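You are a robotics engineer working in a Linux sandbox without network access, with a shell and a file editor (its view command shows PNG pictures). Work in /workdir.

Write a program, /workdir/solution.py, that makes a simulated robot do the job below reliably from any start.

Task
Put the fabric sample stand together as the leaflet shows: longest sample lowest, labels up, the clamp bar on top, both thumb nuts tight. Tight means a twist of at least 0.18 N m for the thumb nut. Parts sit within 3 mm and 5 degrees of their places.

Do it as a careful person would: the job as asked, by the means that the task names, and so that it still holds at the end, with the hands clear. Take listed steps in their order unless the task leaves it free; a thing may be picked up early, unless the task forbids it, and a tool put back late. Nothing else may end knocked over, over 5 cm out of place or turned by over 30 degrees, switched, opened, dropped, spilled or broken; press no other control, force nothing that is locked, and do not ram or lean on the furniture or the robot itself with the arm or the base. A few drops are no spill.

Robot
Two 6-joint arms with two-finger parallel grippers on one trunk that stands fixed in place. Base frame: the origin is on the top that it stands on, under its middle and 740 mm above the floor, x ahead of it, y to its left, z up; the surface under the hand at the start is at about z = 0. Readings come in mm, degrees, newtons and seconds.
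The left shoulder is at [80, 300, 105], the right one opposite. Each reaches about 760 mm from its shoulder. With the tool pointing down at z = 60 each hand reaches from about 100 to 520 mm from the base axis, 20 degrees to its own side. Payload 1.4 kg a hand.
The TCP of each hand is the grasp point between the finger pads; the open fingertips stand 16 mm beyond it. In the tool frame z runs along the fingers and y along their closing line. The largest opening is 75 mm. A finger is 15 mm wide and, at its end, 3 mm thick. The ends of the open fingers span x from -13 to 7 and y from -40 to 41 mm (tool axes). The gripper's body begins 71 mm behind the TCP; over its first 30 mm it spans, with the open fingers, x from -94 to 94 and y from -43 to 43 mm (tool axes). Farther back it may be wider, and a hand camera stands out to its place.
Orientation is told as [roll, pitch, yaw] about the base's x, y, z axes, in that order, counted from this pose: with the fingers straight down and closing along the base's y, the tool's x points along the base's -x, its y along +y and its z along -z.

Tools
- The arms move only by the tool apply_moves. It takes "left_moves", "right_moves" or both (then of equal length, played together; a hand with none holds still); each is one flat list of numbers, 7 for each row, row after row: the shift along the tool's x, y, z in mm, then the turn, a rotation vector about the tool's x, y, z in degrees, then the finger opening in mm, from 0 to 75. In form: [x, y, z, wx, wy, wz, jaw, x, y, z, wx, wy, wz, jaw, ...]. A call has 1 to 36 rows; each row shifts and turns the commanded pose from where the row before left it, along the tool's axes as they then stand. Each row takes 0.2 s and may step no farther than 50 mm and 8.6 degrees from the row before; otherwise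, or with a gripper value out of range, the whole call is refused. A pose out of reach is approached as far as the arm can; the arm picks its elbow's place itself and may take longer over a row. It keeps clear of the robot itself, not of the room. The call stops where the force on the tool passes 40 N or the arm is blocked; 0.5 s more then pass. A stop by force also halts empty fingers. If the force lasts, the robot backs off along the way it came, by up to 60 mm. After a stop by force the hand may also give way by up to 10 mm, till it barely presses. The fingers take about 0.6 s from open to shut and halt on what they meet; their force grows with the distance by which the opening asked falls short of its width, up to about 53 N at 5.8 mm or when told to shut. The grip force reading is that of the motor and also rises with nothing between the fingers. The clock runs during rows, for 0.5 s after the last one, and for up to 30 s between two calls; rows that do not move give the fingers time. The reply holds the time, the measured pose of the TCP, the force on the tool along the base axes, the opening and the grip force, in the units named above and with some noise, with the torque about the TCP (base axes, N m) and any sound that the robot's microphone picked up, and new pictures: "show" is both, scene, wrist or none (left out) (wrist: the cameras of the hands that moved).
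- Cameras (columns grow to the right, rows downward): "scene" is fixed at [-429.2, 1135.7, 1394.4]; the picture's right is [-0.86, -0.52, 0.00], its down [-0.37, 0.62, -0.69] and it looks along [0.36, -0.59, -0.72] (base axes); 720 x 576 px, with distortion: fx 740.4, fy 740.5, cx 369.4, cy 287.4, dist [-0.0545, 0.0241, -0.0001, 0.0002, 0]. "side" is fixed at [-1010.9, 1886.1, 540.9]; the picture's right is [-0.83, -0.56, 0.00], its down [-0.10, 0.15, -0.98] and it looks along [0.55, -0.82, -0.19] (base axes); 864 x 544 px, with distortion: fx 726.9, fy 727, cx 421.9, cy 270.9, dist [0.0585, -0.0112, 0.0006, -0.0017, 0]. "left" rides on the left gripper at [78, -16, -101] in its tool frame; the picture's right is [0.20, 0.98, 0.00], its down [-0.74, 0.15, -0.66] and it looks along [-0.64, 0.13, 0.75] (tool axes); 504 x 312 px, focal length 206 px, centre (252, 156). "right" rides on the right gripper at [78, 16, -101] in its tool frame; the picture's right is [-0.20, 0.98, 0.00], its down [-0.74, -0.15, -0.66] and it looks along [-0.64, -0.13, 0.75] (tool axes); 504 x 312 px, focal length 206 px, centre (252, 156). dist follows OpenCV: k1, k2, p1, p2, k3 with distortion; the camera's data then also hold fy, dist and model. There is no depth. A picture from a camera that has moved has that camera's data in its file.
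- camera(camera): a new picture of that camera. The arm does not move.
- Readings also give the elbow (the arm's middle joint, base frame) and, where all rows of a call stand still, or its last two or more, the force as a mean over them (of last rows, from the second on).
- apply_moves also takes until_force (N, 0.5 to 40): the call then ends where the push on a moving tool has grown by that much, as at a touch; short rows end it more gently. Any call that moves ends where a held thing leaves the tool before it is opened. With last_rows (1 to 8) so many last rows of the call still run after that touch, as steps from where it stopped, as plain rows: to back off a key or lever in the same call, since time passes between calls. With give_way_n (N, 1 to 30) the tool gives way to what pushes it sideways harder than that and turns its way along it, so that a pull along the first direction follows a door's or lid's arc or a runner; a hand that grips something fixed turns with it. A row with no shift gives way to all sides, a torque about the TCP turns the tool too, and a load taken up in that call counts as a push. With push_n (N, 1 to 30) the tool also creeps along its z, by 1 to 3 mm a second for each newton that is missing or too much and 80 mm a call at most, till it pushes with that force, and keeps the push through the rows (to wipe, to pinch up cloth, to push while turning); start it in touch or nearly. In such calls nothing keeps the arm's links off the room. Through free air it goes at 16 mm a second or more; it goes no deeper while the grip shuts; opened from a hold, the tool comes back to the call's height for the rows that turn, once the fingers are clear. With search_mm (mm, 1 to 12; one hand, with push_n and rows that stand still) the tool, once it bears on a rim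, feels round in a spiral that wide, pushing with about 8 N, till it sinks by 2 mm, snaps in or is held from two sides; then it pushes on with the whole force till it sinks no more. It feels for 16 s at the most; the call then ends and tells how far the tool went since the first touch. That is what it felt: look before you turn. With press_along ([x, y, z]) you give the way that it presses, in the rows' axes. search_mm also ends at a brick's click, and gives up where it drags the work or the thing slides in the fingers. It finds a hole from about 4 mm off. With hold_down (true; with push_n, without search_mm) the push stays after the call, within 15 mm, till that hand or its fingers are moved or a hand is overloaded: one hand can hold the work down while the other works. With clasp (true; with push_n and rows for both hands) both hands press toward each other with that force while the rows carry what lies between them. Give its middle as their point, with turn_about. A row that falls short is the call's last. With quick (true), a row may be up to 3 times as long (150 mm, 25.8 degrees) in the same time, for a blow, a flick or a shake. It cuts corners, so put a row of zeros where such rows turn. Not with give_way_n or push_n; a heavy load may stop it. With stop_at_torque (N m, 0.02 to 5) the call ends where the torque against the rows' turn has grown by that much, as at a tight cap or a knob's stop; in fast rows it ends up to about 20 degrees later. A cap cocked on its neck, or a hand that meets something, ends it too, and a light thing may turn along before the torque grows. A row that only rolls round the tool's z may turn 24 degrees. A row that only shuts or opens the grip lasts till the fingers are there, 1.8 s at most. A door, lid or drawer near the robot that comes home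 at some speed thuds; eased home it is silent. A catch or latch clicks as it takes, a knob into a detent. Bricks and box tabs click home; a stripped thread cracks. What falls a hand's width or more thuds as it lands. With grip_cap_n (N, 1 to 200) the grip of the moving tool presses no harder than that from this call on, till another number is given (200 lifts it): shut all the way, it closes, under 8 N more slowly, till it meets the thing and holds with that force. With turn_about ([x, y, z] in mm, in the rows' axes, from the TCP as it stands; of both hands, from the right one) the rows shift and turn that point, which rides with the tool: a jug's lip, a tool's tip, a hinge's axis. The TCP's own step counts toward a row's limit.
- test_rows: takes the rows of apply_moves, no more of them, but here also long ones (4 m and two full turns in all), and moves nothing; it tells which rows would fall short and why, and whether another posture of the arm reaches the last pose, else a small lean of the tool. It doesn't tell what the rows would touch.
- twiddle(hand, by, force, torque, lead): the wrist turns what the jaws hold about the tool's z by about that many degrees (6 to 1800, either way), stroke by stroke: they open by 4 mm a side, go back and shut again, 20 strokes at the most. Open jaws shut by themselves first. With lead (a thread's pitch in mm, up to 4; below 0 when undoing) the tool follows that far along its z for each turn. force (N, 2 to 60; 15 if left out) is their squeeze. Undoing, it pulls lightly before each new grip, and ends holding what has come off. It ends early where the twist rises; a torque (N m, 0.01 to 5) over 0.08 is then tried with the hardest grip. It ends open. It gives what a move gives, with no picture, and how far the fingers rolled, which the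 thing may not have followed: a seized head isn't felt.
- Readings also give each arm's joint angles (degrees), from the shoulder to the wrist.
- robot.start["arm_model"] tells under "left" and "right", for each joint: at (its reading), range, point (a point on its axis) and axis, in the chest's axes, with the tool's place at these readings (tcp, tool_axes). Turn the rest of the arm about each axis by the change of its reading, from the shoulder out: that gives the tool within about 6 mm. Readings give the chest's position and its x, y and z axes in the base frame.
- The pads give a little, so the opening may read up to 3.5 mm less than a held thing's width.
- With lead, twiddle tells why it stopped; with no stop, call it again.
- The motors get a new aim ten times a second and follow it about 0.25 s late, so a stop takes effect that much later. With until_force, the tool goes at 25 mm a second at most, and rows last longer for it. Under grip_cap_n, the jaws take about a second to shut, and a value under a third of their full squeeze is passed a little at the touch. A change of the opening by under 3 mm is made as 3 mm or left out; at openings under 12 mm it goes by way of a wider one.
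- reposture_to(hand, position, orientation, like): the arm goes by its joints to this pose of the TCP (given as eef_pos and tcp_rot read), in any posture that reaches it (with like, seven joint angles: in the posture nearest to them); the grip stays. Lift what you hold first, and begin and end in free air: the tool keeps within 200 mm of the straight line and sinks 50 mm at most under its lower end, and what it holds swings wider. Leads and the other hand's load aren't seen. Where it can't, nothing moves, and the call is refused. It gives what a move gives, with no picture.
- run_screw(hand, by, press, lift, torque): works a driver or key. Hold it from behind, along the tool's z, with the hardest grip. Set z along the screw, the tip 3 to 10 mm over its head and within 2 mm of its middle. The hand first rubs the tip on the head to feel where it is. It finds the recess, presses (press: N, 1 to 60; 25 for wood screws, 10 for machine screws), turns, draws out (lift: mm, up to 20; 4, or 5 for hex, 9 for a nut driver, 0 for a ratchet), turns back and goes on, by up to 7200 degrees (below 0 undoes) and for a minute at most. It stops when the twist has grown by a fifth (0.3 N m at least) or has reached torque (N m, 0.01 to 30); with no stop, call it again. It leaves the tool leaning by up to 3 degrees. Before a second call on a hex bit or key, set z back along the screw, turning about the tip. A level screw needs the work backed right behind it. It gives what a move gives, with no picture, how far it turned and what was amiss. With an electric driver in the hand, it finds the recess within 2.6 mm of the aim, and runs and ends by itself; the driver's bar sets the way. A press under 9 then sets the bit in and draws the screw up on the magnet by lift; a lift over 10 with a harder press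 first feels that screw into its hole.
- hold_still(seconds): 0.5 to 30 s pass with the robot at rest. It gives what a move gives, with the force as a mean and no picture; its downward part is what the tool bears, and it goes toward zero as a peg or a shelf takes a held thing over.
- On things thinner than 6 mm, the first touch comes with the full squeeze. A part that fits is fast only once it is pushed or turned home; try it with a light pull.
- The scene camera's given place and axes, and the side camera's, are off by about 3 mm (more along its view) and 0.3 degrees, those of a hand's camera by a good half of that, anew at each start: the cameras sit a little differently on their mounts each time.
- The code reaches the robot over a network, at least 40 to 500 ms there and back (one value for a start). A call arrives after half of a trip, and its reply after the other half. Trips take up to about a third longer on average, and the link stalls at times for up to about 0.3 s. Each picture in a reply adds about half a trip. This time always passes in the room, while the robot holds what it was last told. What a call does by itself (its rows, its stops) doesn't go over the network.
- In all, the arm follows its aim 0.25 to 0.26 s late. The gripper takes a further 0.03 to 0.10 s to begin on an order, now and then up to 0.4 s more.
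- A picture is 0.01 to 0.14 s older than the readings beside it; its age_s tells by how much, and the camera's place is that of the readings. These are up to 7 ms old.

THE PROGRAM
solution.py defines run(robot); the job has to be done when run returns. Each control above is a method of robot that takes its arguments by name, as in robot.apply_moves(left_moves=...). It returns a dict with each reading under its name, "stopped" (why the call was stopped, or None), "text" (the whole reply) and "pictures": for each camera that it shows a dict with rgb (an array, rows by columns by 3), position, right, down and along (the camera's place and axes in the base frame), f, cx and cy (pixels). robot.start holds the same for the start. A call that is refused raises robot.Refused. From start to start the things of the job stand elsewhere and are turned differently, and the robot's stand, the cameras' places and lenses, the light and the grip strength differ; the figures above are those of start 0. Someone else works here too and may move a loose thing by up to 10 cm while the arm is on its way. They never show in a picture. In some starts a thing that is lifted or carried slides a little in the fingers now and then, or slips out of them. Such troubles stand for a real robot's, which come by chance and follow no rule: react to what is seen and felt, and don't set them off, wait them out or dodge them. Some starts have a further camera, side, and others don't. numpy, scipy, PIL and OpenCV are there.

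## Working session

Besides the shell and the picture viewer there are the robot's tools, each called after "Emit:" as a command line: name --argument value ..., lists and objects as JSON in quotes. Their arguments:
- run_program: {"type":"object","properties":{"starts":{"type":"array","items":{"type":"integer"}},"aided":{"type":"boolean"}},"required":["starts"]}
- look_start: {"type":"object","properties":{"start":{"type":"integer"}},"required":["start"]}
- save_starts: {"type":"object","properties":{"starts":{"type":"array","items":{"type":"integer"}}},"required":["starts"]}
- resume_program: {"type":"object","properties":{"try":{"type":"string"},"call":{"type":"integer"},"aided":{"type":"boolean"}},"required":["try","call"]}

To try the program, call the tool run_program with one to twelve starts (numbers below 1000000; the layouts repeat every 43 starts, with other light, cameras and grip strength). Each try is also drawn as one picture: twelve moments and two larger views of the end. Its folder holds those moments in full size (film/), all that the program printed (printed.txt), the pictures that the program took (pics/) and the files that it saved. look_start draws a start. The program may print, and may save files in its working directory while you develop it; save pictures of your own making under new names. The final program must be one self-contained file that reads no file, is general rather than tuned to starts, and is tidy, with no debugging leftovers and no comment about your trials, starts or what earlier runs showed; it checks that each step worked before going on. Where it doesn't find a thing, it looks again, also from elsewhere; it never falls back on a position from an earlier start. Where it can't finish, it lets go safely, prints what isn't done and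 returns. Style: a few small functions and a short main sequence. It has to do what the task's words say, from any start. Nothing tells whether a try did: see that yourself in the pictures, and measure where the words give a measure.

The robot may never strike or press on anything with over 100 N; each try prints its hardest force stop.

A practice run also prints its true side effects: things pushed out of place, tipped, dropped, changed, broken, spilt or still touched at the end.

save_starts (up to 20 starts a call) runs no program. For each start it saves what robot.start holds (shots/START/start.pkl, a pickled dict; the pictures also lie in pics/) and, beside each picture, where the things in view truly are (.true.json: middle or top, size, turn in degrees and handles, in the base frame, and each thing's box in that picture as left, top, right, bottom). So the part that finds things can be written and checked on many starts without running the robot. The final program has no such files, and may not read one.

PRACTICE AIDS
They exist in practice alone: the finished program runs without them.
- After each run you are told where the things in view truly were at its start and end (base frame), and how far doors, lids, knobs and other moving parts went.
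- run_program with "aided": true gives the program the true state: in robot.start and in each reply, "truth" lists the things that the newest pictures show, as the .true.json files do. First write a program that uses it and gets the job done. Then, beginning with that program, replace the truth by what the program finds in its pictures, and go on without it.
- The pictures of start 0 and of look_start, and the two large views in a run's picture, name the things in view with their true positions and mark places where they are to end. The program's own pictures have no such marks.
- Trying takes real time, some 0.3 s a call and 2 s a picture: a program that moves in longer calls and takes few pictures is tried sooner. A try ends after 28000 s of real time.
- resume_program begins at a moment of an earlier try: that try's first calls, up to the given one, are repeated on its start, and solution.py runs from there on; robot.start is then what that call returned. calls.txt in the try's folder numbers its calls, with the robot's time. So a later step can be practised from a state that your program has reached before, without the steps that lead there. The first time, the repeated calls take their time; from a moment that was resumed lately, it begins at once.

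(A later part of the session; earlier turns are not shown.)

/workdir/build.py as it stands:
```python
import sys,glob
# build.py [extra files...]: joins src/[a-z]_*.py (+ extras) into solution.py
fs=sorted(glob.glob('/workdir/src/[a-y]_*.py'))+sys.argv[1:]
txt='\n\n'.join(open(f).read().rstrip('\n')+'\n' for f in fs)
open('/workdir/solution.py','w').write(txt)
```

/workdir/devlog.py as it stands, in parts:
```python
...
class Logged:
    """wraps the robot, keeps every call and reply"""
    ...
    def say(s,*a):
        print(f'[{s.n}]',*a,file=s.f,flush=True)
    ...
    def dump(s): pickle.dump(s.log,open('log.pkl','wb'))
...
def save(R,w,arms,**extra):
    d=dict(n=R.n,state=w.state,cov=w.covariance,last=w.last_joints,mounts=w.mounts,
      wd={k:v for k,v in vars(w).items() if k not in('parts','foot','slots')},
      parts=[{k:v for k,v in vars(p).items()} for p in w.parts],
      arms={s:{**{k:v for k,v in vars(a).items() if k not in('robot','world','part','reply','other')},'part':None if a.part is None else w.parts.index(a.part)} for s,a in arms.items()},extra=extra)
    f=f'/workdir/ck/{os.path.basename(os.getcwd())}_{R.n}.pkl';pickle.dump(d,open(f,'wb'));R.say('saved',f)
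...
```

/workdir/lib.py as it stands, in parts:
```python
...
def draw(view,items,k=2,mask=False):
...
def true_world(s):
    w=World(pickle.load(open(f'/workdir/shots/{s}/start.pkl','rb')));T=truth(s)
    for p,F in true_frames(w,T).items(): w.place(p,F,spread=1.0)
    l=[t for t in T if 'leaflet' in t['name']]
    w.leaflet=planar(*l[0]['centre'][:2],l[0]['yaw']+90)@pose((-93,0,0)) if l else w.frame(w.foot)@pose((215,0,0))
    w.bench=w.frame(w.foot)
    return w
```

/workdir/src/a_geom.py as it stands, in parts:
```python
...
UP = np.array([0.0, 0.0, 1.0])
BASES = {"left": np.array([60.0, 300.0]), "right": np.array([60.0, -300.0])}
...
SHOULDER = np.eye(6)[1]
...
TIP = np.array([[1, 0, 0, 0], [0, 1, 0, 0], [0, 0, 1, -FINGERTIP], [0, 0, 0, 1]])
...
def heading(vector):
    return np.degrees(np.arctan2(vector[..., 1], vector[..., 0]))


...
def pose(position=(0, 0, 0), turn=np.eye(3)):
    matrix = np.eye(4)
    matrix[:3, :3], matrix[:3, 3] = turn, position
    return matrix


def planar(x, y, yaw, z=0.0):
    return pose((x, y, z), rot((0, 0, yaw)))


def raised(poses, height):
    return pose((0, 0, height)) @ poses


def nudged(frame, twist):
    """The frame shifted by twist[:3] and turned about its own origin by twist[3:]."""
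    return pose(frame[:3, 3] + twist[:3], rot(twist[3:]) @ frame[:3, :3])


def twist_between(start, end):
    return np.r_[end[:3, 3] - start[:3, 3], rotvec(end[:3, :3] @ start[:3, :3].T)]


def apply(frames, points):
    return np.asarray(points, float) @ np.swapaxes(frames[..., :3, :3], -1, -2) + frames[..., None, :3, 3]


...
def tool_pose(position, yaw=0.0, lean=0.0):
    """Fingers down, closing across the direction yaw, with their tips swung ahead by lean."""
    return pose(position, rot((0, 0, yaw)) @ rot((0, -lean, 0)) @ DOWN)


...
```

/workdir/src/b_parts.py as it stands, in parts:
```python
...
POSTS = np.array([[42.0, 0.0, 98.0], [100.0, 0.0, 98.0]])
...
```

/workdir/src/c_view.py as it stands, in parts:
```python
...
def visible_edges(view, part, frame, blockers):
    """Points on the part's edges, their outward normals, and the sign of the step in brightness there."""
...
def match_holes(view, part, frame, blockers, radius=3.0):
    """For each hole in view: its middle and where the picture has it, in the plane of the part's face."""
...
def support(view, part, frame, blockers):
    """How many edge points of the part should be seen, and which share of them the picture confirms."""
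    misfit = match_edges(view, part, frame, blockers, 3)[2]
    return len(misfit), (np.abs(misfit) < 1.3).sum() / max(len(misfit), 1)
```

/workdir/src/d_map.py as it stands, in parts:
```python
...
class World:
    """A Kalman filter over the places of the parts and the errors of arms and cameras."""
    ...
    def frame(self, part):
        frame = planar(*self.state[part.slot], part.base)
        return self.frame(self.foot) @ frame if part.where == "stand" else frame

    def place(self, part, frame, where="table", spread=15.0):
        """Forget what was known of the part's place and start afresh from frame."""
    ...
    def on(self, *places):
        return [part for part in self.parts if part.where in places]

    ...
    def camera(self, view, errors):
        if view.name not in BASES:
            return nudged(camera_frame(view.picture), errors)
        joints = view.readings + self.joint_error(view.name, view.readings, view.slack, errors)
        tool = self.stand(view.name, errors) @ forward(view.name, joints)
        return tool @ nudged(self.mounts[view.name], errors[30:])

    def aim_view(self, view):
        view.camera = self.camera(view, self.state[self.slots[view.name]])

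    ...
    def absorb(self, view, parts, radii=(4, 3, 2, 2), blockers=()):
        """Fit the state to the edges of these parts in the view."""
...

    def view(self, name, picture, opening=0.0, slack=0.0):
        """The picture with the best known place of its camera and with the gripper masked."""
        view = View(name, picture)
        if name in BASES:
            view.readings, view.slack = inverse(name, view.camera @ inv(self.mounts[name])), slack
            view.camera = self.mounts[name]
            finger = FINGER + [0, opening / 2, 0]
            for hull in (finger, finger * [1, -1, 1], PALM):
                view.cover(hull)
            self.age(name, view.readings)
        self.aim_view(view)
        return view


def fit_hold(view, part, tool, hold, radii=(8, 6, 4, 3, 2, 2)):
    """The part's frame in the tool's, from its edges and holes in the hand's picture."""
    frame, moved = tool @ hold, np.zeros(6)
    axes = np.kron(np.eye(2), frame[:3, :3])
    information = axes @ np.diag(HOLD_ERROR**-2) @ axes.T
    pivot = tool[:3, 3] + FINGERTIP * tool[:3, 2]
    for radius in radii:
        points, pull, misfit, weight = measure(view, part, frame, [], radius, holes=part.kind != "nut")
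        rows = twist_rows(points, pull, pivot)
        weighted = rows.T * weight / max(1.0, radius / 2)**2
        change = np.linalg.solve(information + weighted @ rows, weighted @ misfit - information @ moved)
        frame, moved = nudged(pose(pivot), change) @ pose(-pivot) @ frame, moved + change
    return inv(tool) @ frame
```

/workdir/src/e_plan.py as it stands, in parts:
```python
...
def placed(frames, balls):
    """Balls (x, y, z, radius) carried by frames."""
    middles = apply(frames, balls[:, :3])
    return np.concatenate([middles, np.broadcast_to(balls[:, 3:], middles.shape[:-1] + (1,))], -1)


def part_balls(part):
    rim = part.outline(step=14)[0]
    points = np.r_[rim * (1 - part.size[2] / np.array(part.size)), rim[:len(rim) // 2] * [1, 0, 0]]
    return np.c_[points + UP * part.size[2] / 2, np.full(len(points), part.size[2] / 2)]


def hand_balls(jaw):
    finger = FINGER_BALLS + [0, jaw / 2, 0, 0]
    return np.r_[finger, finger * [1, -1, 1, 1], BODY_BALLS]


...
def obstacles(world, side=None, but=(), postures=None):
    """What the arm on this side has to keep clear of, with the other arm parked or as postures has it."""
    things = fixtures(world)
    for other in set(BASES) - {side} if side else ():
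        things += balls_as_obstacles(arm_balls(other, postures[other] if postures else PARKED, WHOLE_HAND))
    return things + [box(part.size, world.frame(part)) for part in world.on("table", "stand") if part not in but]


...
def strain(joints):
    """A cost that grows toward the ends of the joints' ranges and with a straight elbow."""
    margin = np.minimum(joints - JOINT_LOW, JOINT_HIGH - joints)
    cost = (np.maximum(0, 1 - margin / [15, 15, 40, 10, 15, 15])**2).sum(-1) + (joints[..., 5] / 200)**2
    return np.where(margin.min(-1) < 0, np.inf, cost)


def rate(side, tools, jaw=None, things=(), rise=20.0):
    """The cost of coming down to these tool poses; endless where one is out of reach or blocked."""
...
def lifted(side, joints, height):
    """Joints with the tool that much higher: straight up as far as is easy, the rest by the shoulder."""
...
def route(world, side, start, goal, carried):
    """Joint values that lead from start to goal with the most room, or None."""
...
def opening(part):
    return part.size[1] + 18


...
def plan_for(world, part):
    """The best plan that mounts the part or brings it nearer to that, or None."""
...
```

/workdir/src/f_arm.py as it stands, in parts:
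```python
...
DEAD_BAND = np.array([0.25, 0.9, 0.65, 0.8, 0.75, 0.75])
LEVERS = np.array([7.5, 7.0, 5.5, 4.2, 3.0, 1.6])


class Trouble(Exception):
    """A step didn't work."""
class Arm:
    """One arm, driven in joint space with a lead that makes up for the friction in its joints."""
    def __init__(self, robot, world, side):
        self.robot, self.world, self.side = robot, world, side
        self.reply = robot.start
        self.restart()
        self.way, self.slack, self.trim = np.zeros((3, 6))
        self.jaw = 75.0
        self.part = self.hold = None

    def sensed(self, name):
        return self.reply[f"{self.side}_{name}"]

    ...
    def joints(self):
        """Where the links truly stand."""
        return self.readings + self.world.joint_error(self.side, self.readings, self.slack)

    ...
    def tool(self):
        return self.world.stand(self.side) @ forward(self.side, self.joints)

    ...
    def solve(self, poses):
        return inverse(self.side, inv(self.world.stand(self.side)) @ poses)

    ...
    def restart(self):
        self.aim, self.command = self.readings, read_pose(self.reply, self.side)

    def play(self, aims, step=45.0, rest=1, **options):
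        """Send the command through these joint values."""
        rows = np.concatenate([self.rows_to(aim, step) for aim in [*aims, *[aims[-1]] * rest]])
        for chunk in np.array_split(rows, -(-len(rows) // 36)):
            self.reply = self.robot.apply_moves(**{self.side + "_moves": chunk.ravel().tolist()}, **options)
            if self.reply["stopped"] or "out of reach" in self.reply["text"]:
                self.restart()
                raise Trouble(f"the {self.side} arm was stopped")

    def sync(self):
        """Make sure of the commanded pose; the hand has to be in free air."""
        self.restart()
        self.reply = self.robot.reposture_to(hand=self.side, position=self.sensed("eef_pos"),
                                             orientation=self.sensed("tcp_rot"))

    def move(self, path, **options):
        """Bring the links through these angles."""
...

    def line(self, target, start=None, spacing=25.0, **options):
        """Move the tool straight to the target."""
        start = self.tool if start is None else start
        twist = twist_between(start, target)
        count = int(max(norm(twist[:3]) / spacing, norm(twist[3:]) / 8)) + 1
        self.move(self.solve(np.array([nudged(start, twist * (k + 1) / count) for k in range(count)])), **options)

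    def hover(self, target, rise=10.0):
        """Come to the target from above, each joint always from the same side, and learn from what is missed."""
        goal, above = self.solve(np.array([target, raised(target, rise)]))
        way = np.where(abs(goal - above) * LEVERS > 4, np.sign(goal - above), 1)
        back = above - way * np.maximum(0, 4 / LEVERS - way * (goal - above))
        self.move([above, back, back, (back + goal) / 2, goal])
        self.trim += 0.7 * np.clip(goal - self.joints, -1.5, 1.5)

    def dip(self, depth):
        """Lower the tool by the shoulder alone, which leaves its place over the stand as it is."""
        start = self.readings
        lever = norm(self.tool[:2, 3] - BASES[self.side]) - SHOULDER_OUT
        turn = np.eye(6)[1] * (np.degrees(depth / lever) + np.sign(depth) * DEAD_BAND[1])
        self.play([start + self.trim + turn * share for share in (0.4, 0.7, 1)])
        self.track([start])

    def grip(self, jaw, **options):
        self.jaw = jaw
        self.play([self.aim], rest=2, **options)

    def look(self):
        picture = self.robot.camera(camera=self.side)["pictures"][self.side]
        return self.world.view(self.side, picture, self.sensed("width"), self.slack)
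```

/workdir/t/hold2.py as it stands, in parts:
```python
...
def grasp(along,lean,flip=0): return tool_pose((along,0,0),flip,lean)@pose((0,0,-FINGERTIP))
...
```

```bash
cd /workdir && python3 - <<'E'
p='/workdir/src/f_arm.py';s=open(p).read()
s=s.replace('''LEVERS = np.array([7.5, 7.0, 5.5, 4.2, 3.0, 1.6])
''','')
s=s.replace('''        self.part = self.hold = None
''','''        self.part = self.hold = None
        self.bias, self.doubt = np.zeros(2), 1.6
''')
s=s.replace('''            if self.reply["stopped"] or "out of reach" in self.reply["text"]:
                self.restart()
                raise Trouble(f"the {self.side} arm was stopped")
''','''            self.world.postures[self.side] = self.readings
            if self.reply["stopped"] or "out of reach" in self.reply["text"]:
                self.restart()
                raise Trouble(f"the {self.side} arm was stopped")
''')
s=s.replace('''    def line(self, target, start=None, spacing=25.0, **options):
        """Move the tool straight to the target."""
        start = self.tool if start is None else start
        twist''','''    def travel(self, goal):
        """Go to these joint values by a free route."""
        carried = hand_balls(self.jaw if self.part is None else self.part.size[1])
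        if self.part:
            carried = np.r_[carried, placed(self.hold, part_balls(self.part))]
        path = route(self.world, self.side, self.joints, goal, carried)
        if path is None:
            raise Trouble(f"the {self.side} arm has no free way")
        self.trim[:] = 0
        self.move(path)

    def above(self, target, height):
        return lifted(self.side, self.solve(target), height)

    def rise(self, height):
        self.move([lifted(self.side, self.joints, height * share) for share in (0.3, 0.6, 1)], step=15)

    def line(self, target, spacing=25.0, **options):
        """Move the tool straight to the target."""
        start = self.tool
        twist''')
s=s.replace('''        goal, above = self.solve(np.array([target, raised(target, rise)]))
''','''        goal, above = self.solve(target), self.above(target, rise)
''')
s=s.replace('''self.trim += 0.7 * np.clip(goal - self.joints, -1.5, 1.5)''','''self.trim += 0.5 * (1 - SHOULDER) * np.clip(goal - self.joints, -1.5, 1.5)''')
s=s.replace('''        turn = np.eye(6)[1] * (np.degrees(depth / lever) + np.sign(depth) * DEAD_BAND[1])
        self.play([start + self.trim + turn * share for share in (0.4, 0.7, 1)])
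''','''        self.play([start + self.trim + SHOULDER * (np.degrees(depth / lever) + DEAD_BAND)], step=5)
''')
open(p,'w').write(s)
p='/workdir/src/d_map.py';s=open(p).read()
s=s.replace('''    def view(self, name''','''    def confirm(self, view, parts, radii, blockers):
        """Fit the state to those of the parts that the view shows where the map has them, and return these."""
        while parts:
            before = self.state.copy(), self.covariance.copy()
            self.absorb(view, parts, radii, blockers)
            shares = [support(view, part, self.frame(part), self.blockers(part) + blockers)[1] for part in parts]
            if min(shares) > 0.5:
                break
            self.state, self.covariance = before
            self.aim_view(view)
            parts = [part for part, share in zip(parts, shares) if share > 0.5]
        return parts

    def in_view(self, view, blockers):
        """The parts on the table that should show well enough to be measured."""
        near = [part for part in self.on("table")
                if view.name == "scene" or norm(self.frame(part)[:3, 3] - view.camera[:3, 3]) < 520]
        return [part for part in near
                if len(visible_edges(view, part, self.frame(part), self.blockers(part) + blockers)[0]) > 12]

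    def view(self, name''')
open(p,'w').write(s)
E
cat > src/h_skills.py <<'E'
# ---------------------------------------------------------------- skills

STROKE, TIGHT = 45.0, 0.25


def see(arm):
    """Look from the hand, measure what it holds, and return the parts that lie where the map has them."""
    view = arm.look()
    blockers = [(arm.part.size, arm.load)] if arm.part else []
    confirmed = observe(arm.world, view, blockers)
    if arm.part:
        arm.hold = fit_hold(view, arm.part, arm.tool, arm.hold)
        if not held_well(view, arm.part, arm.load):
            raise Trouble(f"the {arm.part.name} doesn't show in the hand as it should")
    return confirmed


def held_well(view, part, frame):
    holes = part.kind == "nut" or len(match_holes(view, part, frame, [])) > 0
    return holes and support(view, part, frame, [])[1] > 0.45


def approach(arm, part, grasp):
    """Bring the hand over its place on the part, by sight, and return that place."""
    world = arm.world
    for height in (90, 32):
        expected = world.frame(part) @ grasp
        arm.travel(arm.above(expected, height))
        seen = part in see(arm)
        if part.where != "table" or norm(twist_between(expected, world.frame(part) @ grasp)) > 15:
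            raise Trouble(f"the {part.name} has been moved")
    if not seen:
        part.where = "lost"
        raise Trouble(f"the {part.name} isn't where it was")
    target = world.frame(part) @ grasp
    for _ in range(3):
        arm.hover(raised(target, part.size[2] + 7))
        if norm(twist_between(target, arm.tool)[:2]) < 2.5:
            break
    return target


def take(arm, part, grasp):
    """Grip the part with the fingertips on the table, and lift it."""
    arm.jaw = opening(part)
    target = approach(arm, part, grasp)
    arm.line(raised(target, -3), spacing=5)
    if arm.tool[2, 3] > target[2, 3] + 6.5:
        raise Trouble(f"the fingers didn't get down beside the {part.name}")
    arm.grip(0)
    if abs(arm.sensed("width") - part.size[1] + 1.2) > 2.5:
        raise Trouble(f"the fingers didn't close on the {part.name}")
    arm.part, arm.hold, part.where = part, inv(arm.tool) @ arm.world.frame(part), "hand"
    see(arm)
    arm.rise(40)


def let_go(arm, frame, where, spread):
    arm.grip(opening(arm.part) + 2)
    arm.world.place(arm.part, frame, where, spread)
    arm.part = None


def lay(arm, spot):
    """Put the part in the hand down on the table."""
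    arm.travel(arm.above(spot @ inv(arm.hold), 40))
    see(arm)
    arm.line(raised(spot, 12) @ inv(arm.hold))
    arm.line(raised(spot, -6) @ inv(arm.hold), spacing=5)
    let_go(arm, arm.load, "table", 4.0)
    arm.rise(40)


def drag(arm, part, grasp, spot):
    """Press the shut fingers on the part and draw it toward the spot."""
    arm.jaw = 0.0
    start = approach(arm, part, grasp)
    end = spot @ inv(arm.world.frame(part)) @ start
    arm.move([arm.above(start, 0) + SHOULDER * 1.0], step=5)
    arm.move(arm.solve(np.array([nudged(start, twist_between(start, end) * share) for share in np.linspace(0, 1, 9)]))
             + SHOULDER * 1.0, step=10)
    arm.world.place(part, arm.tool @ inv(grasp), spread=25.0)
    arm.rise(40)


def line_up(arm, seat):
    """Measure the foot and the part in the hand from beside the posts; return the part's frame on their tops."""
    world = arm.world
    on_top = raised(seat, POSTS[0, 2] - seat[2, 3])
    for _ in range(3):
        foot = world.frame(world.foot)
        stations = np.array([foot @ pose((-back, aside, 16)) @ on_top @ inv(arm.hold)
                             for back, aside in product((0, 25, 50), (-105, 105))])
        cost = rate(arm.side, stations, 0, obstacles(world, arm.side), rise=0) + np.arange(6) // 2 / 4
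        arm.travel(arm.solve(stations[cost.argmin()]))
        if world.foot in see(arm) and norm(twist_between(foot, world.frame(world.foot))) < 10:
            return world.frame(world.foot) @ on_top
    world.foot.where = "lost"
    raise Trouble("the foot isn't where it was")


def offset(arm, top):
    """How far the holes of the part in the hand are from the tops of the posts."""
    anchor = np.zeros((1, 3)) if arm.part.kind == "nut" else arm.part.holes * [1, 1, 0]
    return (apply(arm.load, anchor) - apply(top, anchor)).mean(0)


def tap(arm, top, aim):
    """Let the part down on the posts at this offset; return where it met them and how low it got."""
    for _ in range(4):
        arm.hover(pose((*aim, 10)) @ top @ inv(arm.hold))
        over = offset(arm, top)
        if norm(over[:2] - aim) < 1.3 and abs(twist_between(top, arm.load)[5]) < 0.7:
            break
    arm.dip(over[2] + 11)
    return np.r_[over[:2], offset(arm, top)[2]]


def thread(arm, top):
    """Tap the part where its holes most likely lie over the posts till it sinks; return that offset or None."""
    steps = np.arange(-6, 6.1, 0.25)
    grid = np.stack(np.meshgrid(steps, steps), -1)
    square = (grid**2).sum(-1)
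    chance, grid = np.exp(-0.5 * square / arm.doubt**2) + 0.01 * np.exp(-0.5 * square / 3.0**2), grid + arm.bias
    rim = tap(arm, top, arm.bias + 6 * arm.tool[:2, 1])[2]
    for _ in range(40):
        best = np.unravel_index(cv2.GaussianBlur(chance, (0, 0), 2).argmax(), chance.shape)
        *spot, height = tap(arm, top, grid[best])
        if height < rim - 3.5:
            arm.bias, arm.doubt = (arm.bias + 2 * np.array(spot)) / 3, 1.0
            return offset(arm, top)[:2]
        chance *= 1 - 0.85 * np.exp(-(norm(grid - spot, axis=-1) / 0.9)**4)
    return None


def mount(arm, seat):
    """Thread the part in the hand onto the posts and let it down to its seat."""
    world, part = arm.world, arm.part
    for _ in range(3):
        top = line_up(arm, seat)
        arm.line(raised(top, 20) @ inv(arm.hold))
        shift = thread(arm, top)
        if shift is not None:
            break
        arm.rise(25)
    else:
        raise Trouble(f"the {part.name} didn't go onto the posts")
    seated = pose((*shift, 0)) @ world.frame(world.foot) @ seat
    if part.kind != "nut":
        arm.line(raised(seated, -4) @ inv(arm.hold), spacing=6)
        if offset(arm, seated)[2] > 6:
            raise Trouble(f"the {part.name} sticks on the posts")
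    let_go(arm, seated, "stand", 1.0)
    if part.kind != "nut":
        arm.line(raised(arm.tool, POSTS[0, 2] + 15 - seat[2, 3]))


def stroke_path(arm, centre):
    """Joints that turn the hand clockwise about a nut, with the lean that is easiest."""
    ahead, options = heading(centre[:2] - BASES[arm.side]), []
    for lean in (12, 16, 20, 24, 28, 32):
        tools = [planar(*centre[:2], ahead + angle, centre[2]) @ tool_pose((lean / 12, 0, 0), 0, lean) @ TIP
                 for angle in np.linspace(STROKE, -STROKE, 13)]
        options.append(arm.solve(np.array(tools)))
    return min(options, key=lambda joints: strain(joints).max() + norm(joints[0, 4]) / 40)


def tighten(arm, nut, height):
    """Turn the nut down stroke by stroke till it resists; the fingertips start at this height."""
    centre, twists = np.r_[arm.world.frame(nut)[:2, 3], height], []
    arm.jaw = 44.0
    for _ in range(45):
        path = stroke_path(arm, centre)
        arm.move(path[::-1] if twists else path[:1])
        arm.grip(0)
        if abs(arm.sensed("width") - nut.size[1] + 1.2) > 2.5:
            raise Trouble(f"the {nut.name} isn't on its post")
        arm.move(stroke_path(arm, centre - 3 * UP))
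        twists.append(arm.sensed("moment")[2])
        arm.grip(44)
        if twists[-1] > TIGHT + np.median([0.05, *twists[:-1]]):
            return
        centre[2] = max(centre[2] - 0.25, POSTS[0, 2] - 7)
    raise Trouble(f"the {nut.name} doesn't get tight")
E
cat > x/dev.py <<'E'
# development hooks: logging around the skills
import sys;sys.path.insert(0,'/workdir')
import lib,pickle,time,traceback
from devlog import Logged,save,load
np.set_printoptions(precision=2,suppress=True,linewidth=170)
R=None;T0=time.time()
def true_of(part):
    for e in R.log[::-1]:
        if 'truth' in e['reply']:
            return [(t['centre'],t['yaw'],t['tilt']) for t in e['reply']['truth'] if t['size'][1]==part.size[0] or part.kind=='nut' and 'nut' in t['name']]
def hook(name,after=None,before=None,owner=None):
    f=getattr(owner,name) if owner else globals()[name]
    def g(*a,**k):
        if before: before(*a,**k)
        r=f(*a,**k)
        if after: after(r,*a,**k)
        return r
    setattr(owner,name,g) if owner else globals().__setitem__(name,g)
def xyz(F): return np.r_[F[:3,3],heading(F[:3,0])]
LAST={}
hook('look',lambda r,a:LAST.update(v=r,T=a.tool,h=a.hold),owner=Arm)
def drawn(a):
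    w=a.world;v=LAST['v'];bl=[(a.part.size,a.load)] if a.part else []
    it=[(p,w.frame(p)) for p in w.on('table','stand')]+([(a.part,a.load)] if a.part else [])
    cv2.imwrite(f'd{R.n:04d}.jpg',lib.draw(v,it,2,True)[...,::-1])
    R.say('  see dtool',twist_between(LAST['T'],a.tool),[(p.name[:4],*np.round(support(v,p,w.frame(p),w.blockers(p)+bl),2).tolist()) for p in w.in_view(v,bl)])
    if a.part: R.say('  dhold',twist_between(a.tool@LAST['h'],a.load),np.round(support(v,a.part,a.load,[]),2),'holes',len(match_holes(v,a.part,a.load,[])) if a.part.kind!='nut' else '','tip',apply(inv(a.hold),[[0,0,16]])[0],'load',xyz(a.load),true_of(a.part))
_see=see
def see(a):
    try: return _see(a)
    finally: drawn(a)
hook('plan_for',lambda r,w,p:R.say(f'PLAN t={time.time()-T0:.0f}',p.name,xyz(w.frame(p)),r and (r.action,r.side,round(r.cost,1),xyz(r.grasp@inv(TIP)),round(np.degrees(np.arccos(-r.grasp[2,2]))),xyz(r.target))))
hook('tap',lambda r,a,top,aim:R.say('  tap',np.array(aim),r,'yaw',twist_between(top,a.load)[3:],'F',a.sensed('ft_force')))
hook('thread',lambda r,a,top:R.say(' threaded',a.side,a.part.name,r,'bias',a.bias,'q',a.joints))
hook('approach',lambda r,a,p,g:R.say(' over',twist_between(r,a.tool),xyz(a.world.frame(p)),true_of(p)))
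hook('grip',lambda r,a,j,**k:R.say('  grip',j,a.sensed('width'),a.sensed('finger_force'),'tip',apply(a.tool,[[0,0,16]])[0],'F',a.sensed('ft_force'),'M',a.sensed('moment')),lambda a,j,**k:j and R.say('  before open M',a.sensed('moment'),a.sensed('ft_force')),owner=Arm)
hook('let_go',lambda r,a,*k:None,lambda a,F,*k:R.say(' let go',xyz(a.load),xyz(F),true_of(a.part)))
hook('route',lambda r,w,s,*k:r is None or len(r)>1 and R.say('  route',len(r)))
_init=Trouble.__init__
def _t(s,*a): _init(s,*a);R.say('TROUBLE',*a)
Trouble.__init__=_t
def run(robot):
    global R
    R=Logged(robot)
    try: main(R)
    except Exception: R.say(traceback.format_exc());print(traceback.format_exc()[-600:])
    finally:
        R.say(f'END t={time.time()-T0:.0f} clock',R.log[-1]['reply'].get('clock'));R.dump()
E
cat > x/a0.py <<'E'
def observe(world, view, blockers=()):
    first=view.name not in LAST;LAST[view.name]=1
    return world.confirm(view,world.in_view(view,list(blockers)),(16,12,8,5,3,2,2) if first else (6,4,3,2,2),list(blockers))
E
cat > x/a1.py <<'E'
def main(R):
    s=int(lib.os.getcwd().split('start')[-1])
    w=World(R.start);tw=lib.true_world(s%43)
    for p,q in zip(w.parts,tw.parts): w.place(p,tw.frame(q),spread=2.0)
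    w.bench,w.leaflet=tw.bench,tw.leaflet
    arms={s:Arm(R,w,s) for s in BASES}
    for a in arms.values(): a.sync();a.travel(PARKED)
    for p in w.parts[1:]:
        for k in range(5):
            pl=plan_for(w,p);a=arms[pl.side]
            for b in arms.values():
                if b is not a and norm(b.joints-PARKED)>8: b.travel(PARKED)
            if pl.action=='drag': drag(a,p,pl.grasp,pl.target);continue
            take(a,p,pl.grasp)
            if pl.action=='lay': lay(a,pl.target);continue
            mount(a,pl.target)
            if p.kind=='nut': tighten(a,p,96.5);a.rise(40)
            save(R,w,arms)
            break
    for a in arms.values(): a.travel(PARKED)
E
sed -i 's/def fit_hold(view, part, tool, hold, radii=(8, 6, 4, 3, 2, 2))/def fit_hold(view, part, tool, hold, radii=(16, 12, 8, 5, 3, 2, 2))/' src/d_map.py
python3 build.py x/a0.py x/dev.py x/a1.py && python3 -c "import solution"
```

```text
(no output)
```

Emit:
run_program --starts '[0]' --aided true

```text
start 0: the program ran to its end; ended at 369 s after 195 calls; force stops 0; side effects: samples green is still touched; picture: runs/022_start0/film.png
truly, at the start (base frame, mm): fabric sample middle [326.0, -241.0, 4.0], turned -90.0 degrees; fabric sample middle [351.0, 142.0, 4.0], turned -87.0 degrees; fabric sample middle [382.0, 447.0, 4.0], turned 46.0 degrees; fabric sample middle [361.0, -112.0, 4.0], turned -113.0 degrees; fabric sample middle [425.0, 258.0, 4.0], turned -91.0 degrees; fabric sample middle [448.0, -393.0, 4.0], turned -140.0 degrees; fabric sample middle [239.0, -382.0, 4.0], turned 53.0 degrees; clamp bar middle [121.0, -56.0, 5.0], turned 132.0 degrees; thumb nut middle [84.0, 121.0, 9.0], turned -24.0 degrees; thumb nut middle [500.0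, -70.0, 9.0], turned -24.0 degrees; sample stand foot middle [365.0, 20.0, 49.0], turned -90.0 degrees; sample stand leaflet middle [662.0, 22.0, 133.0], turned -90.0 degrees
truly, at the end (base frame, mm): fabric sample middle [361.0, 20.0, 24.0], turned -90.0 degrees; fabric sample middle [372.0, 20.0, 32.0], turned -90.0 degrees; fabric sample middle [382.0, 446.0, 4.0], turned 47.0 degrees; fabric sample middle [361.0, -112.0, 4.0], turned -113.0 degrees; fabric sample middle [425.0, 258.0, 4.0], turned -91.0 degrees; fabric sample middle [448.0, -393.0, 4.0], turned -140.0 degrees; fabric sample middle [239.0, -382.0, 4.0], turned 53.0 degrees; clamp bar middle [121.0, -56.0, 5.0], turned 132.0 degrees; thumb nut middle [84.0, 121.0, 9.0], turned -24.0 degrees; thumb nut middle [500.0, -70.0, 9.0], turned -24.0 degrees; sample stand foot middle [365.0, 20.0, 49.0], turned -90.0 degrees; model tree middle [340.0, 820.0, 32.0], turned -90.0 degrees; model armchair middle [255.0, 820.0, 26.0], turned -90.0 degrees; model trunk middle [475.0, 820.0, 16.0], turned -90.0 degrees; model side table middle [340.0, 905.0, 23.0], turned -90.0 degrees
Traceback (most recent call last):
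  File "solution.py", line 1172, in run
    try: main(R)
         ~~~~^^^
  File "solution.py", line 1191, in main
    take(a,p,pl.grasp)
    ~~~~^^^^^^^^^^^^^^
  File "solution.py", line 990, in take
    see(arm)
    ~~~^^^^^
  File "solution.py", line 1157, in see
    try: return _see(a)
                ~~~~^^^
  File "solution.py", line 950, in see
    raise Trouble(f"the {arm.part.name} doesn't show in the hand as it should")
<run_path>.Trouble: the green sample doesn't show in the hand as it should
```

```bash
cd /workdir; cut -c1-220 runs/022_start0/dbg.txt | head -120
```

```text
[4] PLAN t=2 navy sample [ 326. -241.    0.    0.] ('mount', 'right', np.float64(0.9), array([ 25.11,   0.  ,   0.  , 180.  ]), 24, array([-3. ,  0. , 19.8,  0. ]))
[6]   see dtool [-3.54 -0.97  1.57  0.28 -0.24 -0.19] [('foot', 37.0, 0.95), ('navy', 58.0, 1.0), ('yell', 66.0, 0.94), ('beig', 99.0, 0.68), ('grey', 15.0, 0.8), ('seco', 30.0, 0.83)]
[8]   see dtool [-0.8  -0.33  0.08  0.05  0.09 -0.  ] [('foot', 21.0, 0.9), ('navy', 67.0, 1.0), ('yell', 59.0, 0.93), ('beig', 60.0, 0.57), ('seco', 30.0, 0.87)]
[9]  over [-0.71 -0.96 15.01  0.09 -0.09 -0.05] [ 326.43 -241.89    0.     -0.4 ] [([326.0, -241.0, 4.0], -90.0, 0)]
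[11]   grip 0 49.0 52.8 tip [ 351.51 -242.59    3.4 ] F [-2.9, -2.2, 10.2] M [0.19, 0.28, 0.05]
[12]   see dtool [ 0.41 -0.35  0.56 -0.1  -0.11 -0.02] [('foot', 18.0, 0.89), ('yell', 56.0, 1.0), ('beig', 63.0, 0.76), ('seco', 30.0, 0.83)]
[12]   dhold [-0.3   0.16 -0.73  0.25  0.28 -0.33] [48.  1.] holes 2 tip [25.37 -0.52  4.26] load [ 326.58 -242.1    -0.21   -0.74] [([327.0, -242.0, 4.0], -91.0, 0)]
[15]   see dtool [-2.17  2.94 -1.52 -0.03  0.16  0.42] [('foot', 59.0, 0.95), ('teal', 37.0, 0.97), ('beig', 74.0, 0.61)]
[15]   dhold [-1.73 -2.31 -0.3  -0.23  0.35 -0.27] [46.    0.98] holes 1 tip [27.12  1.86  4.75] load [359.1  -79.14 110.18   1.25] [([360.0, -79.0, 113.0], -89.0, 1)]
[18]   tap [-0.18  6.  ] [-0.65  5.53  1.27] yaw [-0.85  0.69  0.23] F [-4.0, -3.4, 2.3]
[20]   tap [0. 0.] [-0.22  0.92  0.96] yaw [-0.93  0.78  0.12] F [-2.8, -2.5, 4.7]
[22]   tap [ 0.25 -0.5 ] [ 0.35 -0.98  0.94] yaw [-0.67  0.87  0.14] F [-2.5, -2.8, 3.8]
[24]   tap [-1.   -0.25] [-1.3   0.51  0.73] yaw [-0.66  0.69  0.34] F [-2.7, -0.6, 3.9]
[28]   tap [1.   0.25] [0.87 0.79 0.98] yaw [-0.53  0.42  0.36] F [-2.2, -2.1, 3.4]
[30]   tap [-1.   -0.75] [-1.19 -0.89  0.74] yaw [-0.92  0.97  0.1 ] F [-1.9, -2.2, 3.0]
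[32]   tap [ 1.5 -0.5] [ 2.08 -0.96  1.01] yaw [-0.74  0.6   0.05] F [-2.4, -2.0, 2.9]
[34]   tap [ 0.   -0.25] [0.94 0.23 0.96] yaw [-0.73  0.71  0.15] F [-3.5, -2.8, 2.6]
[36]   tap [-0.25 -2.  ] [-1.2  -2.45  1.12] yaw [-0.65  0.79  0.11] F [-1.9, -1.4, 3.6]
[38]   tap [0. 2.] [-0.11  1.21  0.77] yaw [-0.88  0.96  0.07] F [-2.7, -3.3, 3.5]
[41]   tap [ 0.5 -2. ] [-0.29 -2.3   1.02] yaw [-0.81  0.6   0.03] F [-2.8, -2.5, 3.2]
[43]   tap [-0.25 -0.25] [-0.54 -0.1   0.95] yaw [-0.63  0.52  0.07] F [-2.4, -4.2, 2.6]
[46]   tap [1. 2.] [0.65 1.56 0.85] yaw [-0.84  0.69 -0.09] F [-2.6, -3.2, 3.4]
[48]   tap [-1.25  2.  ] [-0.81  1.73  1.09] yaw [-0.45  0.72  0.25] F [-1.4, -0.9, 2.6]
[50]   tap [2.25 0.75] [3.   1.27 1.19] yaw [-0.54  0.52  0.05] F [-0.6, -0.7, 3.9]
[52]   tap [ 1. -2.] [ 1.02 -1.67  0.99] yaw [-1.11  0.78  0.01] F [-2.6, -2.9, 3.6]
[55]   tap [-2.25 -0.25] [-1.88 -1.46  0.99] yaw [-0.73  0.77  0.14] F [-2.7, -3.5, 1.6]
[58]   tap [-2.5   0.25] [-3.22  0.55  0.68] yaw [-0.71  0.93  0.08] F [-2.7, -3.5, 2.4]
[60]   tap [2.   0.25] [2.21 0.21 0.85] yaw [-0.91  0.7   0.06] F [-3.0, -3.9, 3.1]
[62]   tap [-2.   1.5] [-1.55  0.74  0.86] yaw [-1.03  0.78  0.18] F [-2.6, -3.2, 3.3]
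[65]   tap [1.75 2.  ] [1.26 1.91 1.35] yaw [-0.38  0.51  0.02] F [-1.1, -0.6, 4.1]
[67]   tap [-2.5 -0.5] [-3.02  0.35  0.94] yaw [-0.84  0.79  0.01] F [-2.1, -3.4, 4.2]
[69]   tap [0.   2.75] [0.95 3.29 0.72] yaw [-0.58  0.89  0.1 ] F [-1.6, -2.8, 4.0]
[71]   tap [-2.  2.] [-2.96  2.29  0.69] yaw [-0.65  0.81  0.09] F [-2.9, -2.5, 3.4]
[73]   tap [-0.5   2.75] [-0.64  2.92  1.12] yaw [-0.71  0.53  0.26] F [-0.9, -0.6, 4.3]
[75]   tap [-2.25 -0.5 ] [-1.33 -0.99  0.96] yaw [-0.78  0.64  0.  ] F [-2.5, -3.5, 3.8]
[77]   tap [ 1.   -2.75] [ 0.36 -3.2   0.83] yaw [-0.9   0.81  0.19] F [-0.6, -2.4, 2.9]
[79]   tap [ 2.   -2.25] [ 1.35 -1.67  1.04] yaw [-0.74  0.49  0.28] F [-0.8, -1.6, 2.9]
[81]   tap [-1.75  2.  ] [-1.39  2.32  0.93] yaw [-0.44  0.73  0.06] F [-1.0, -1.0, 2.8]
[83]   tap [-2.5 -0.5] [-2.51 -0.46  0.74] yaw [-1.12  0.78  0.06] F [-3.4, -2.4, 3.5]
[86]   tap [ 0.5 -0.5] [ 1.04 -0.12  0.65] yaw [-1.    1.01  0.21] F [-3.2, -3.0, 2.8]
[88]   tap [2.  1.5] [1.89 2.63 0.7 ] yaw [-0.91  0.76  0.25] F [-2.5, -2.3, 3.6]
[90]   tap [ 3.25 -0.5 ] [ 3.11 -0.15  0.78] yaw [-0.76  0.81  0.17] F [-2.6, -1.6, 2.3]
[92]   tap [ 2.25 -2.5 ] [ 2.36 -2.61  0.84] yaw [-0.64  0.92  0.17] F [-1.8, -2.3, 3.7]
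[94]   tap [-0.25 -1.25] [-1.35 -0.75  0.79] yaw [-0.66  0.66  0.3 ] F [-1.5, -1.1, 3.8]
[96]   tap [ 0.   -1.25] [ 0.6  -1.8   0.56] yaw [-0.95  0.76  0.13] F [-3.5, -3.0, 3.2]
[98]   tap [2.   1.25] [1.68 1.3  0.59] yaw [-0.82  0.7   0.04] F [-2.5, -3.4, 2.8]
[100]   tap [-2.25  1.5 ] [-2.48  1.22  0.67] yaw [-0.82  0.76  0.19] F [-3.1, -2.9, 2.4]
[102]   tap [-2.75 -2.  ] [-3.45 -1.45  0.35] yaw [-0.95  0.96  0.23] F [-2.9, -2.1, 2.4]
[104]   tap [ 0.   -0.75] [ 0.31 -1.73  0.84] yaw [-0.74  0.59  0.12] F [-2.5, -1.6, 3.0]
[106]   tap [0.25 2.5 ] [0.22 3.64 0.77] yaw [-0.61  0.53  0.08] F [-1.2, -1.5, 3.2]
[106]  threaded right navy sample None bias [0. 0.] q [ 47.81  36.52  58.51  68.91 -17.38 -43.59]
[107]   route 4
[109]   see dtool [-0.23 -0.2   0.21 -0.03 -0.    0.06] [('foot', 57.0, 0.95), ('teal', 30.0, 0.97), ('beig', 82.0, 0.8)]
[109]   dhold [ 2.55  1.17 -0.28 -0.24 -2.02  0.99] [44.    0.98] holes 2 tip [24.74  0.26  4.17] load [362.51 -84.92 116.95   1.42] [([363.0, -84.0, 120.0], -89.0, 2)]
[112]   tap [-0.07  6.  ] [-0.25  5.44  2.42] yaw [-0.67  0.51  0.06] F [-4.5, -2.8, 2.9]
[114]   tap [0. 0.] [ 0.23 -0.06  2.38] yaw [-0.6   0.56  0.07] F [-3.1, -2.2, 2.4]
[116]   tap [-1.    0.25] [-0.61 -0.73  2.17] yaw [-0.81  0.76  0.15] F [-2.2, -2.1, 2.6]
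[118]   tap [-0.75  1.  ] [-0.7   1.72  1.67] yaw [-0.73  0.83  0.24] F [-3.8, -2.3, 3.7]
[120]   tap [1. 1.] [1.06 1.45 2.03] yaw [-0.5   0.69  0.04] F [-2.1, -1.6, 4.1]
[124]   tap [ 1.25 -0.75] [ 0.94 -1.07  1.52] yaw [-0.47  0.76  0.24] F [-3.4, -2.2, 2.9]
[128]   tap [-1.25  0.5 ] [-1.63  1.05  1.76] yaw [-0.59  0.48  0.2 ] F [-2.0, -2.4, 3.3]
[130]   tap [1.75 0.25] [ 2.44 -0.05  1.75] yaw [-0.3   0.53  0.01] F [-1.7, -2.3, 2.8]
[132]   tap [-1.75 -0.5 ] [-2.61 -0.74 -6.72] yaw [-1.27  1.47  0.03] F [-1.1, -1.5, -0.5]
[132]  threaded right navy sample [-2.48 -0.56] bias [-1.74 -0.49] q [ 47.06  37.22  58.6   70.72 -15.67 -44.43]
[133]  let go [358.44  21.99  23.47   0.66] [359.96  20.79  19.8    0.28] [([361.0, 20.0, 24.0], -90.0, 0)]
[133]   before open M [0.16, 0.31, -0.09] [1.1, 0.0, 9.5]
[134]   grip 70 69.8 0.1 tip [383.52  17.83  28.69] F [-0.1, -0.1, 1.3] M [0.0, 0.0, -0.04]
[135] saved /workdir/ck/022_start0_135.pkl
[135] PLAN t=193 teal sample [351.82 143.81   0.     3.49] ('mount', 'left', np.float64(0.5), array([ 18.09,   0.  ,   0.  , 180.  ]), 20, array([ 7.5,  0. , 27.8,  0. ]))
[138]   see dtool [-0.94  3.8  -1.02  0.97  0.45 -3.08] [('foot', 57.0, 0.61), ('teal', 56.0, 1.0), ('gree', 69.0, 0.83), ('red ', 79.0, 0.99), ('seco', 30.0, 0.7)]
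[140]   see dtool [-0.12  0.66 -0.31  0.11  0.02  0.07] [('foot', 35.0, 0.77), ('teal', 65.0, 1.0), ('gree', 65.0, 0.77), ('red ', 57.0, 0.96), ('seco', 22.0, 0.73)]
[141]  over [ 0.42 -0.12 15.36  0.17 -0.07 -0.12] [351.54 143.35   0.     3.27] [([351.0, 142.0, 4.0], -87.0, 0)]
[143]   grip 0 48.8 53.2 tip [368.5  146.31   1.02] F [-1.7, -0.7, 7.1] M [0.06, 0.11, 0.01]
[144]   see dtool [ 0.21 -0.02  0.49 -0.01 -0.05  0.06] [('foot', 21.0, 0.67), ('gree', 59.0, 0.81), ('red ', 54.0, 0.98)]
[144]   dhold [-0.75  0.65 -0.62 -0.04  0.22  0.15] [42.  1.] holes 2 tip [17.81  1.25  1.71] load [351.03 143.92  -0.11   3.47] [([351.0, 142.0, 4.0], -87.0, 0)]
[147]   see dtool [ 0.05 -0.34 -0.11 -0.04  0.01 -0.13] [('foot', 60.0, 0.58), ('gree', 58.0, 0.76), ('red ', 111.0, 0.98), ('seco', 30.0, 0.73)]
[147]   dhold [-2.47  1.59 -0.45  0.23  0.59  0.  ] [42.    0.98] holes 2 tip [20.26 -0.34  2.37] load [368.81 126.52 110.21   0.03] [([369.0, 125.0, 113.0], -90.0, 1)]
[150]   tap [-0.09  6.  ] [ 0.32  6.05 -1.15] yaw [0.98 1.21 0.19] F [-2.4, 2.4, 3.2]
[155]   tap [0. 0.] [-0.04  1.4  -1.35] yaw [1.17 1.32 0.23] F [-2.0, 1.4, 2.3]
[157]   tap [ 0.   -0.25] [-0.13  0.54 -1.61] yaw [1.   1.13 0.28] F [-2.5, 2.4, 2.5]
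[159]   tap [ 0.25 -0.75] [-0.01 -2.01 -1.33] yaw [ 0.91  1.   -0.09] F [-2.3, 0.7, 3.9]
[161]   tap [ 0.75 -0.5 ] [-0.22 -0.88 -1.38] yaw [0.74 1.07 0.14] F [-2.5, 2.2, 2.7]
[163]   tap [1.25 0.  ] [ 2.06  0.75 -1.47] yaw [1.19 1.12 0.17] F [-2.3, 2.2, 3.8]
[165]   tap [ 1.  -0.5] [ 1.61 -0.93 -1.9 ] yaw [ 1.07  1.09 -0.03] F [-2.6, 2.0, 3.8]
[167]   tap [-1.5  0. ] [-2.02 -0.7  -1.67] yaw [ 0.85  1.06 -0.06] F [-2.5, 0.7, 4.5]
[169]   tap [-1.5   0.75] [-1.17  1.65 -2.1 ] yaw [0.87 1.13 0.09] F [-3.7, 0.4, 2.9]
[171]   tap [0.75 0.  ] [ 0.14  0.2  -1.44] yaw [0.92 0.91 0.12] F [-2.0, 0.6, 3.4]
[173]   tap [-1.5   0.25] [-1.13  0.19 -2.47] yaw [ 1.01  1.2  -0.04] F [-2.2, 2.6, 2.9]
[175]   tap [1.  1.5] [ 0.93  1.53 -1.29] yaw [0.74 0.69 0.29] F [-2.8, 1.6, 2.7]
[177]   tap [1.25 0.  ] [ 0.59  0.85 -1.6 ] yaw [0.8 1.2 0.1] F [-2.1, 2.4, 3.4]
[180]   tap [-1.25 -1.75] [-1.52 -1.96 -1.65] yaw [0.82 1.   0.06] F [-2.2, 2.4, 4.3]
[182]   tap [ 1.  -0.5] [ 1.7   0.35 -1.54] yaw [0.83 0.81 0.29] F [-3.0, 2.9, 3.5]
[184]   tap [-2.25  0.75] [ -2.97   0.84 -13.91] yaw [ 2.23  2.31 -0.06] F [-1.6, 1.7, -1.2]
[184]  threaded left teal sample [-2.87  1.49] bias [-1.98  0.56] q [-42.16  31.54  68.21  68.04  13.75  41.1 ]
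[185]  let go [369.98  22.51  28.3    0.54] [370.02  22.2   27.8    0.29] [([372.0, 20.0, 32.0], -90.0, 0)]
[185]   before open M [0.08, 0.39, -0.01] [1.8, -1.7, 3.9]
[186]   grip 70 69.8 0.1 tip [391.95  21.53  29.8 ] F [0.1, -1.0, 1.1] M [-0.02, 0.01, -0.02]
[187] saved /workdir/ck/022_start0_187.pkl
[187] PLAN t=259 green sample [383.76 446.77   0.   136.51] ('mount', 'left', np.float64(2.2), array([ 30.67,   0.  ,   0.  , 180.  ]), 20, array([18. ,  0. , 35.8,  0. ]))
[187]   route 4
[189]   see dtool [ 1.5  -2.19 -3.12 -0.72  0.02 -0.18] [('gree', 51.0, 1.0)]
[191]   see dtool [ 0.11  0.27  0.08 -0.18 -0.17  0.  ] [('gree', 57.0, 1.0)]
[192]  over [ 1.29  0.55 14.93  0.2  -0.03  0.24] [383.52 447.05   0.   136.33] [([382.0, 447.0, 4.0], 46.0, 0)]
[194]   grip 0 48.8 53.0 tip [360.26 468.07   0.74] F [1.2, -2.0, 7.1] M [-0.05, 0.15, 0.02]
[195] TROUBLE the green sample doesn't show in the hand as it should
[195]   see dtool [0. 0. 0. 0. 0. 0.] []
[195]   dhold [ 0.07 -1.63 -0.63  0.49  0.21  0.18] [38.  1.] holes 0 tip [32.52 -0.38  1.09] load [383.58 445.45  -0.61 136.52] [([382.0, 446.0, 4.0], 47.0, 0)]
[195] Traceback (most recent call last):
  File "solution.py", line 1172, in run
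    try: main(R)
         ~~~~^^^
  File "solution.py", line 1191, in main
    take(a,p,pl.grasp)
    ~~~~^^^^^^^^^^^^^^
  File "solution.py", line 990, in take
    see(arm)
    ~~~^^^^^
  File "solution.py", line 1157, in see
    try: return _see(a)
                ~~~~^^^
```

```bash
cd /workdir && cd runs/022_start0 && python3 -c "
import cv2,numpy as np
ims=[cv2.imread(f'd{n:04d}.jpg') for n in (12,15,109,147,144,195)]
cv2.imwrite('/workdir/v/m.png',np.vstack([np.hstack(ims[i:i+2]) for i in (0,2,4)]))"
```

```text
(no output)
```

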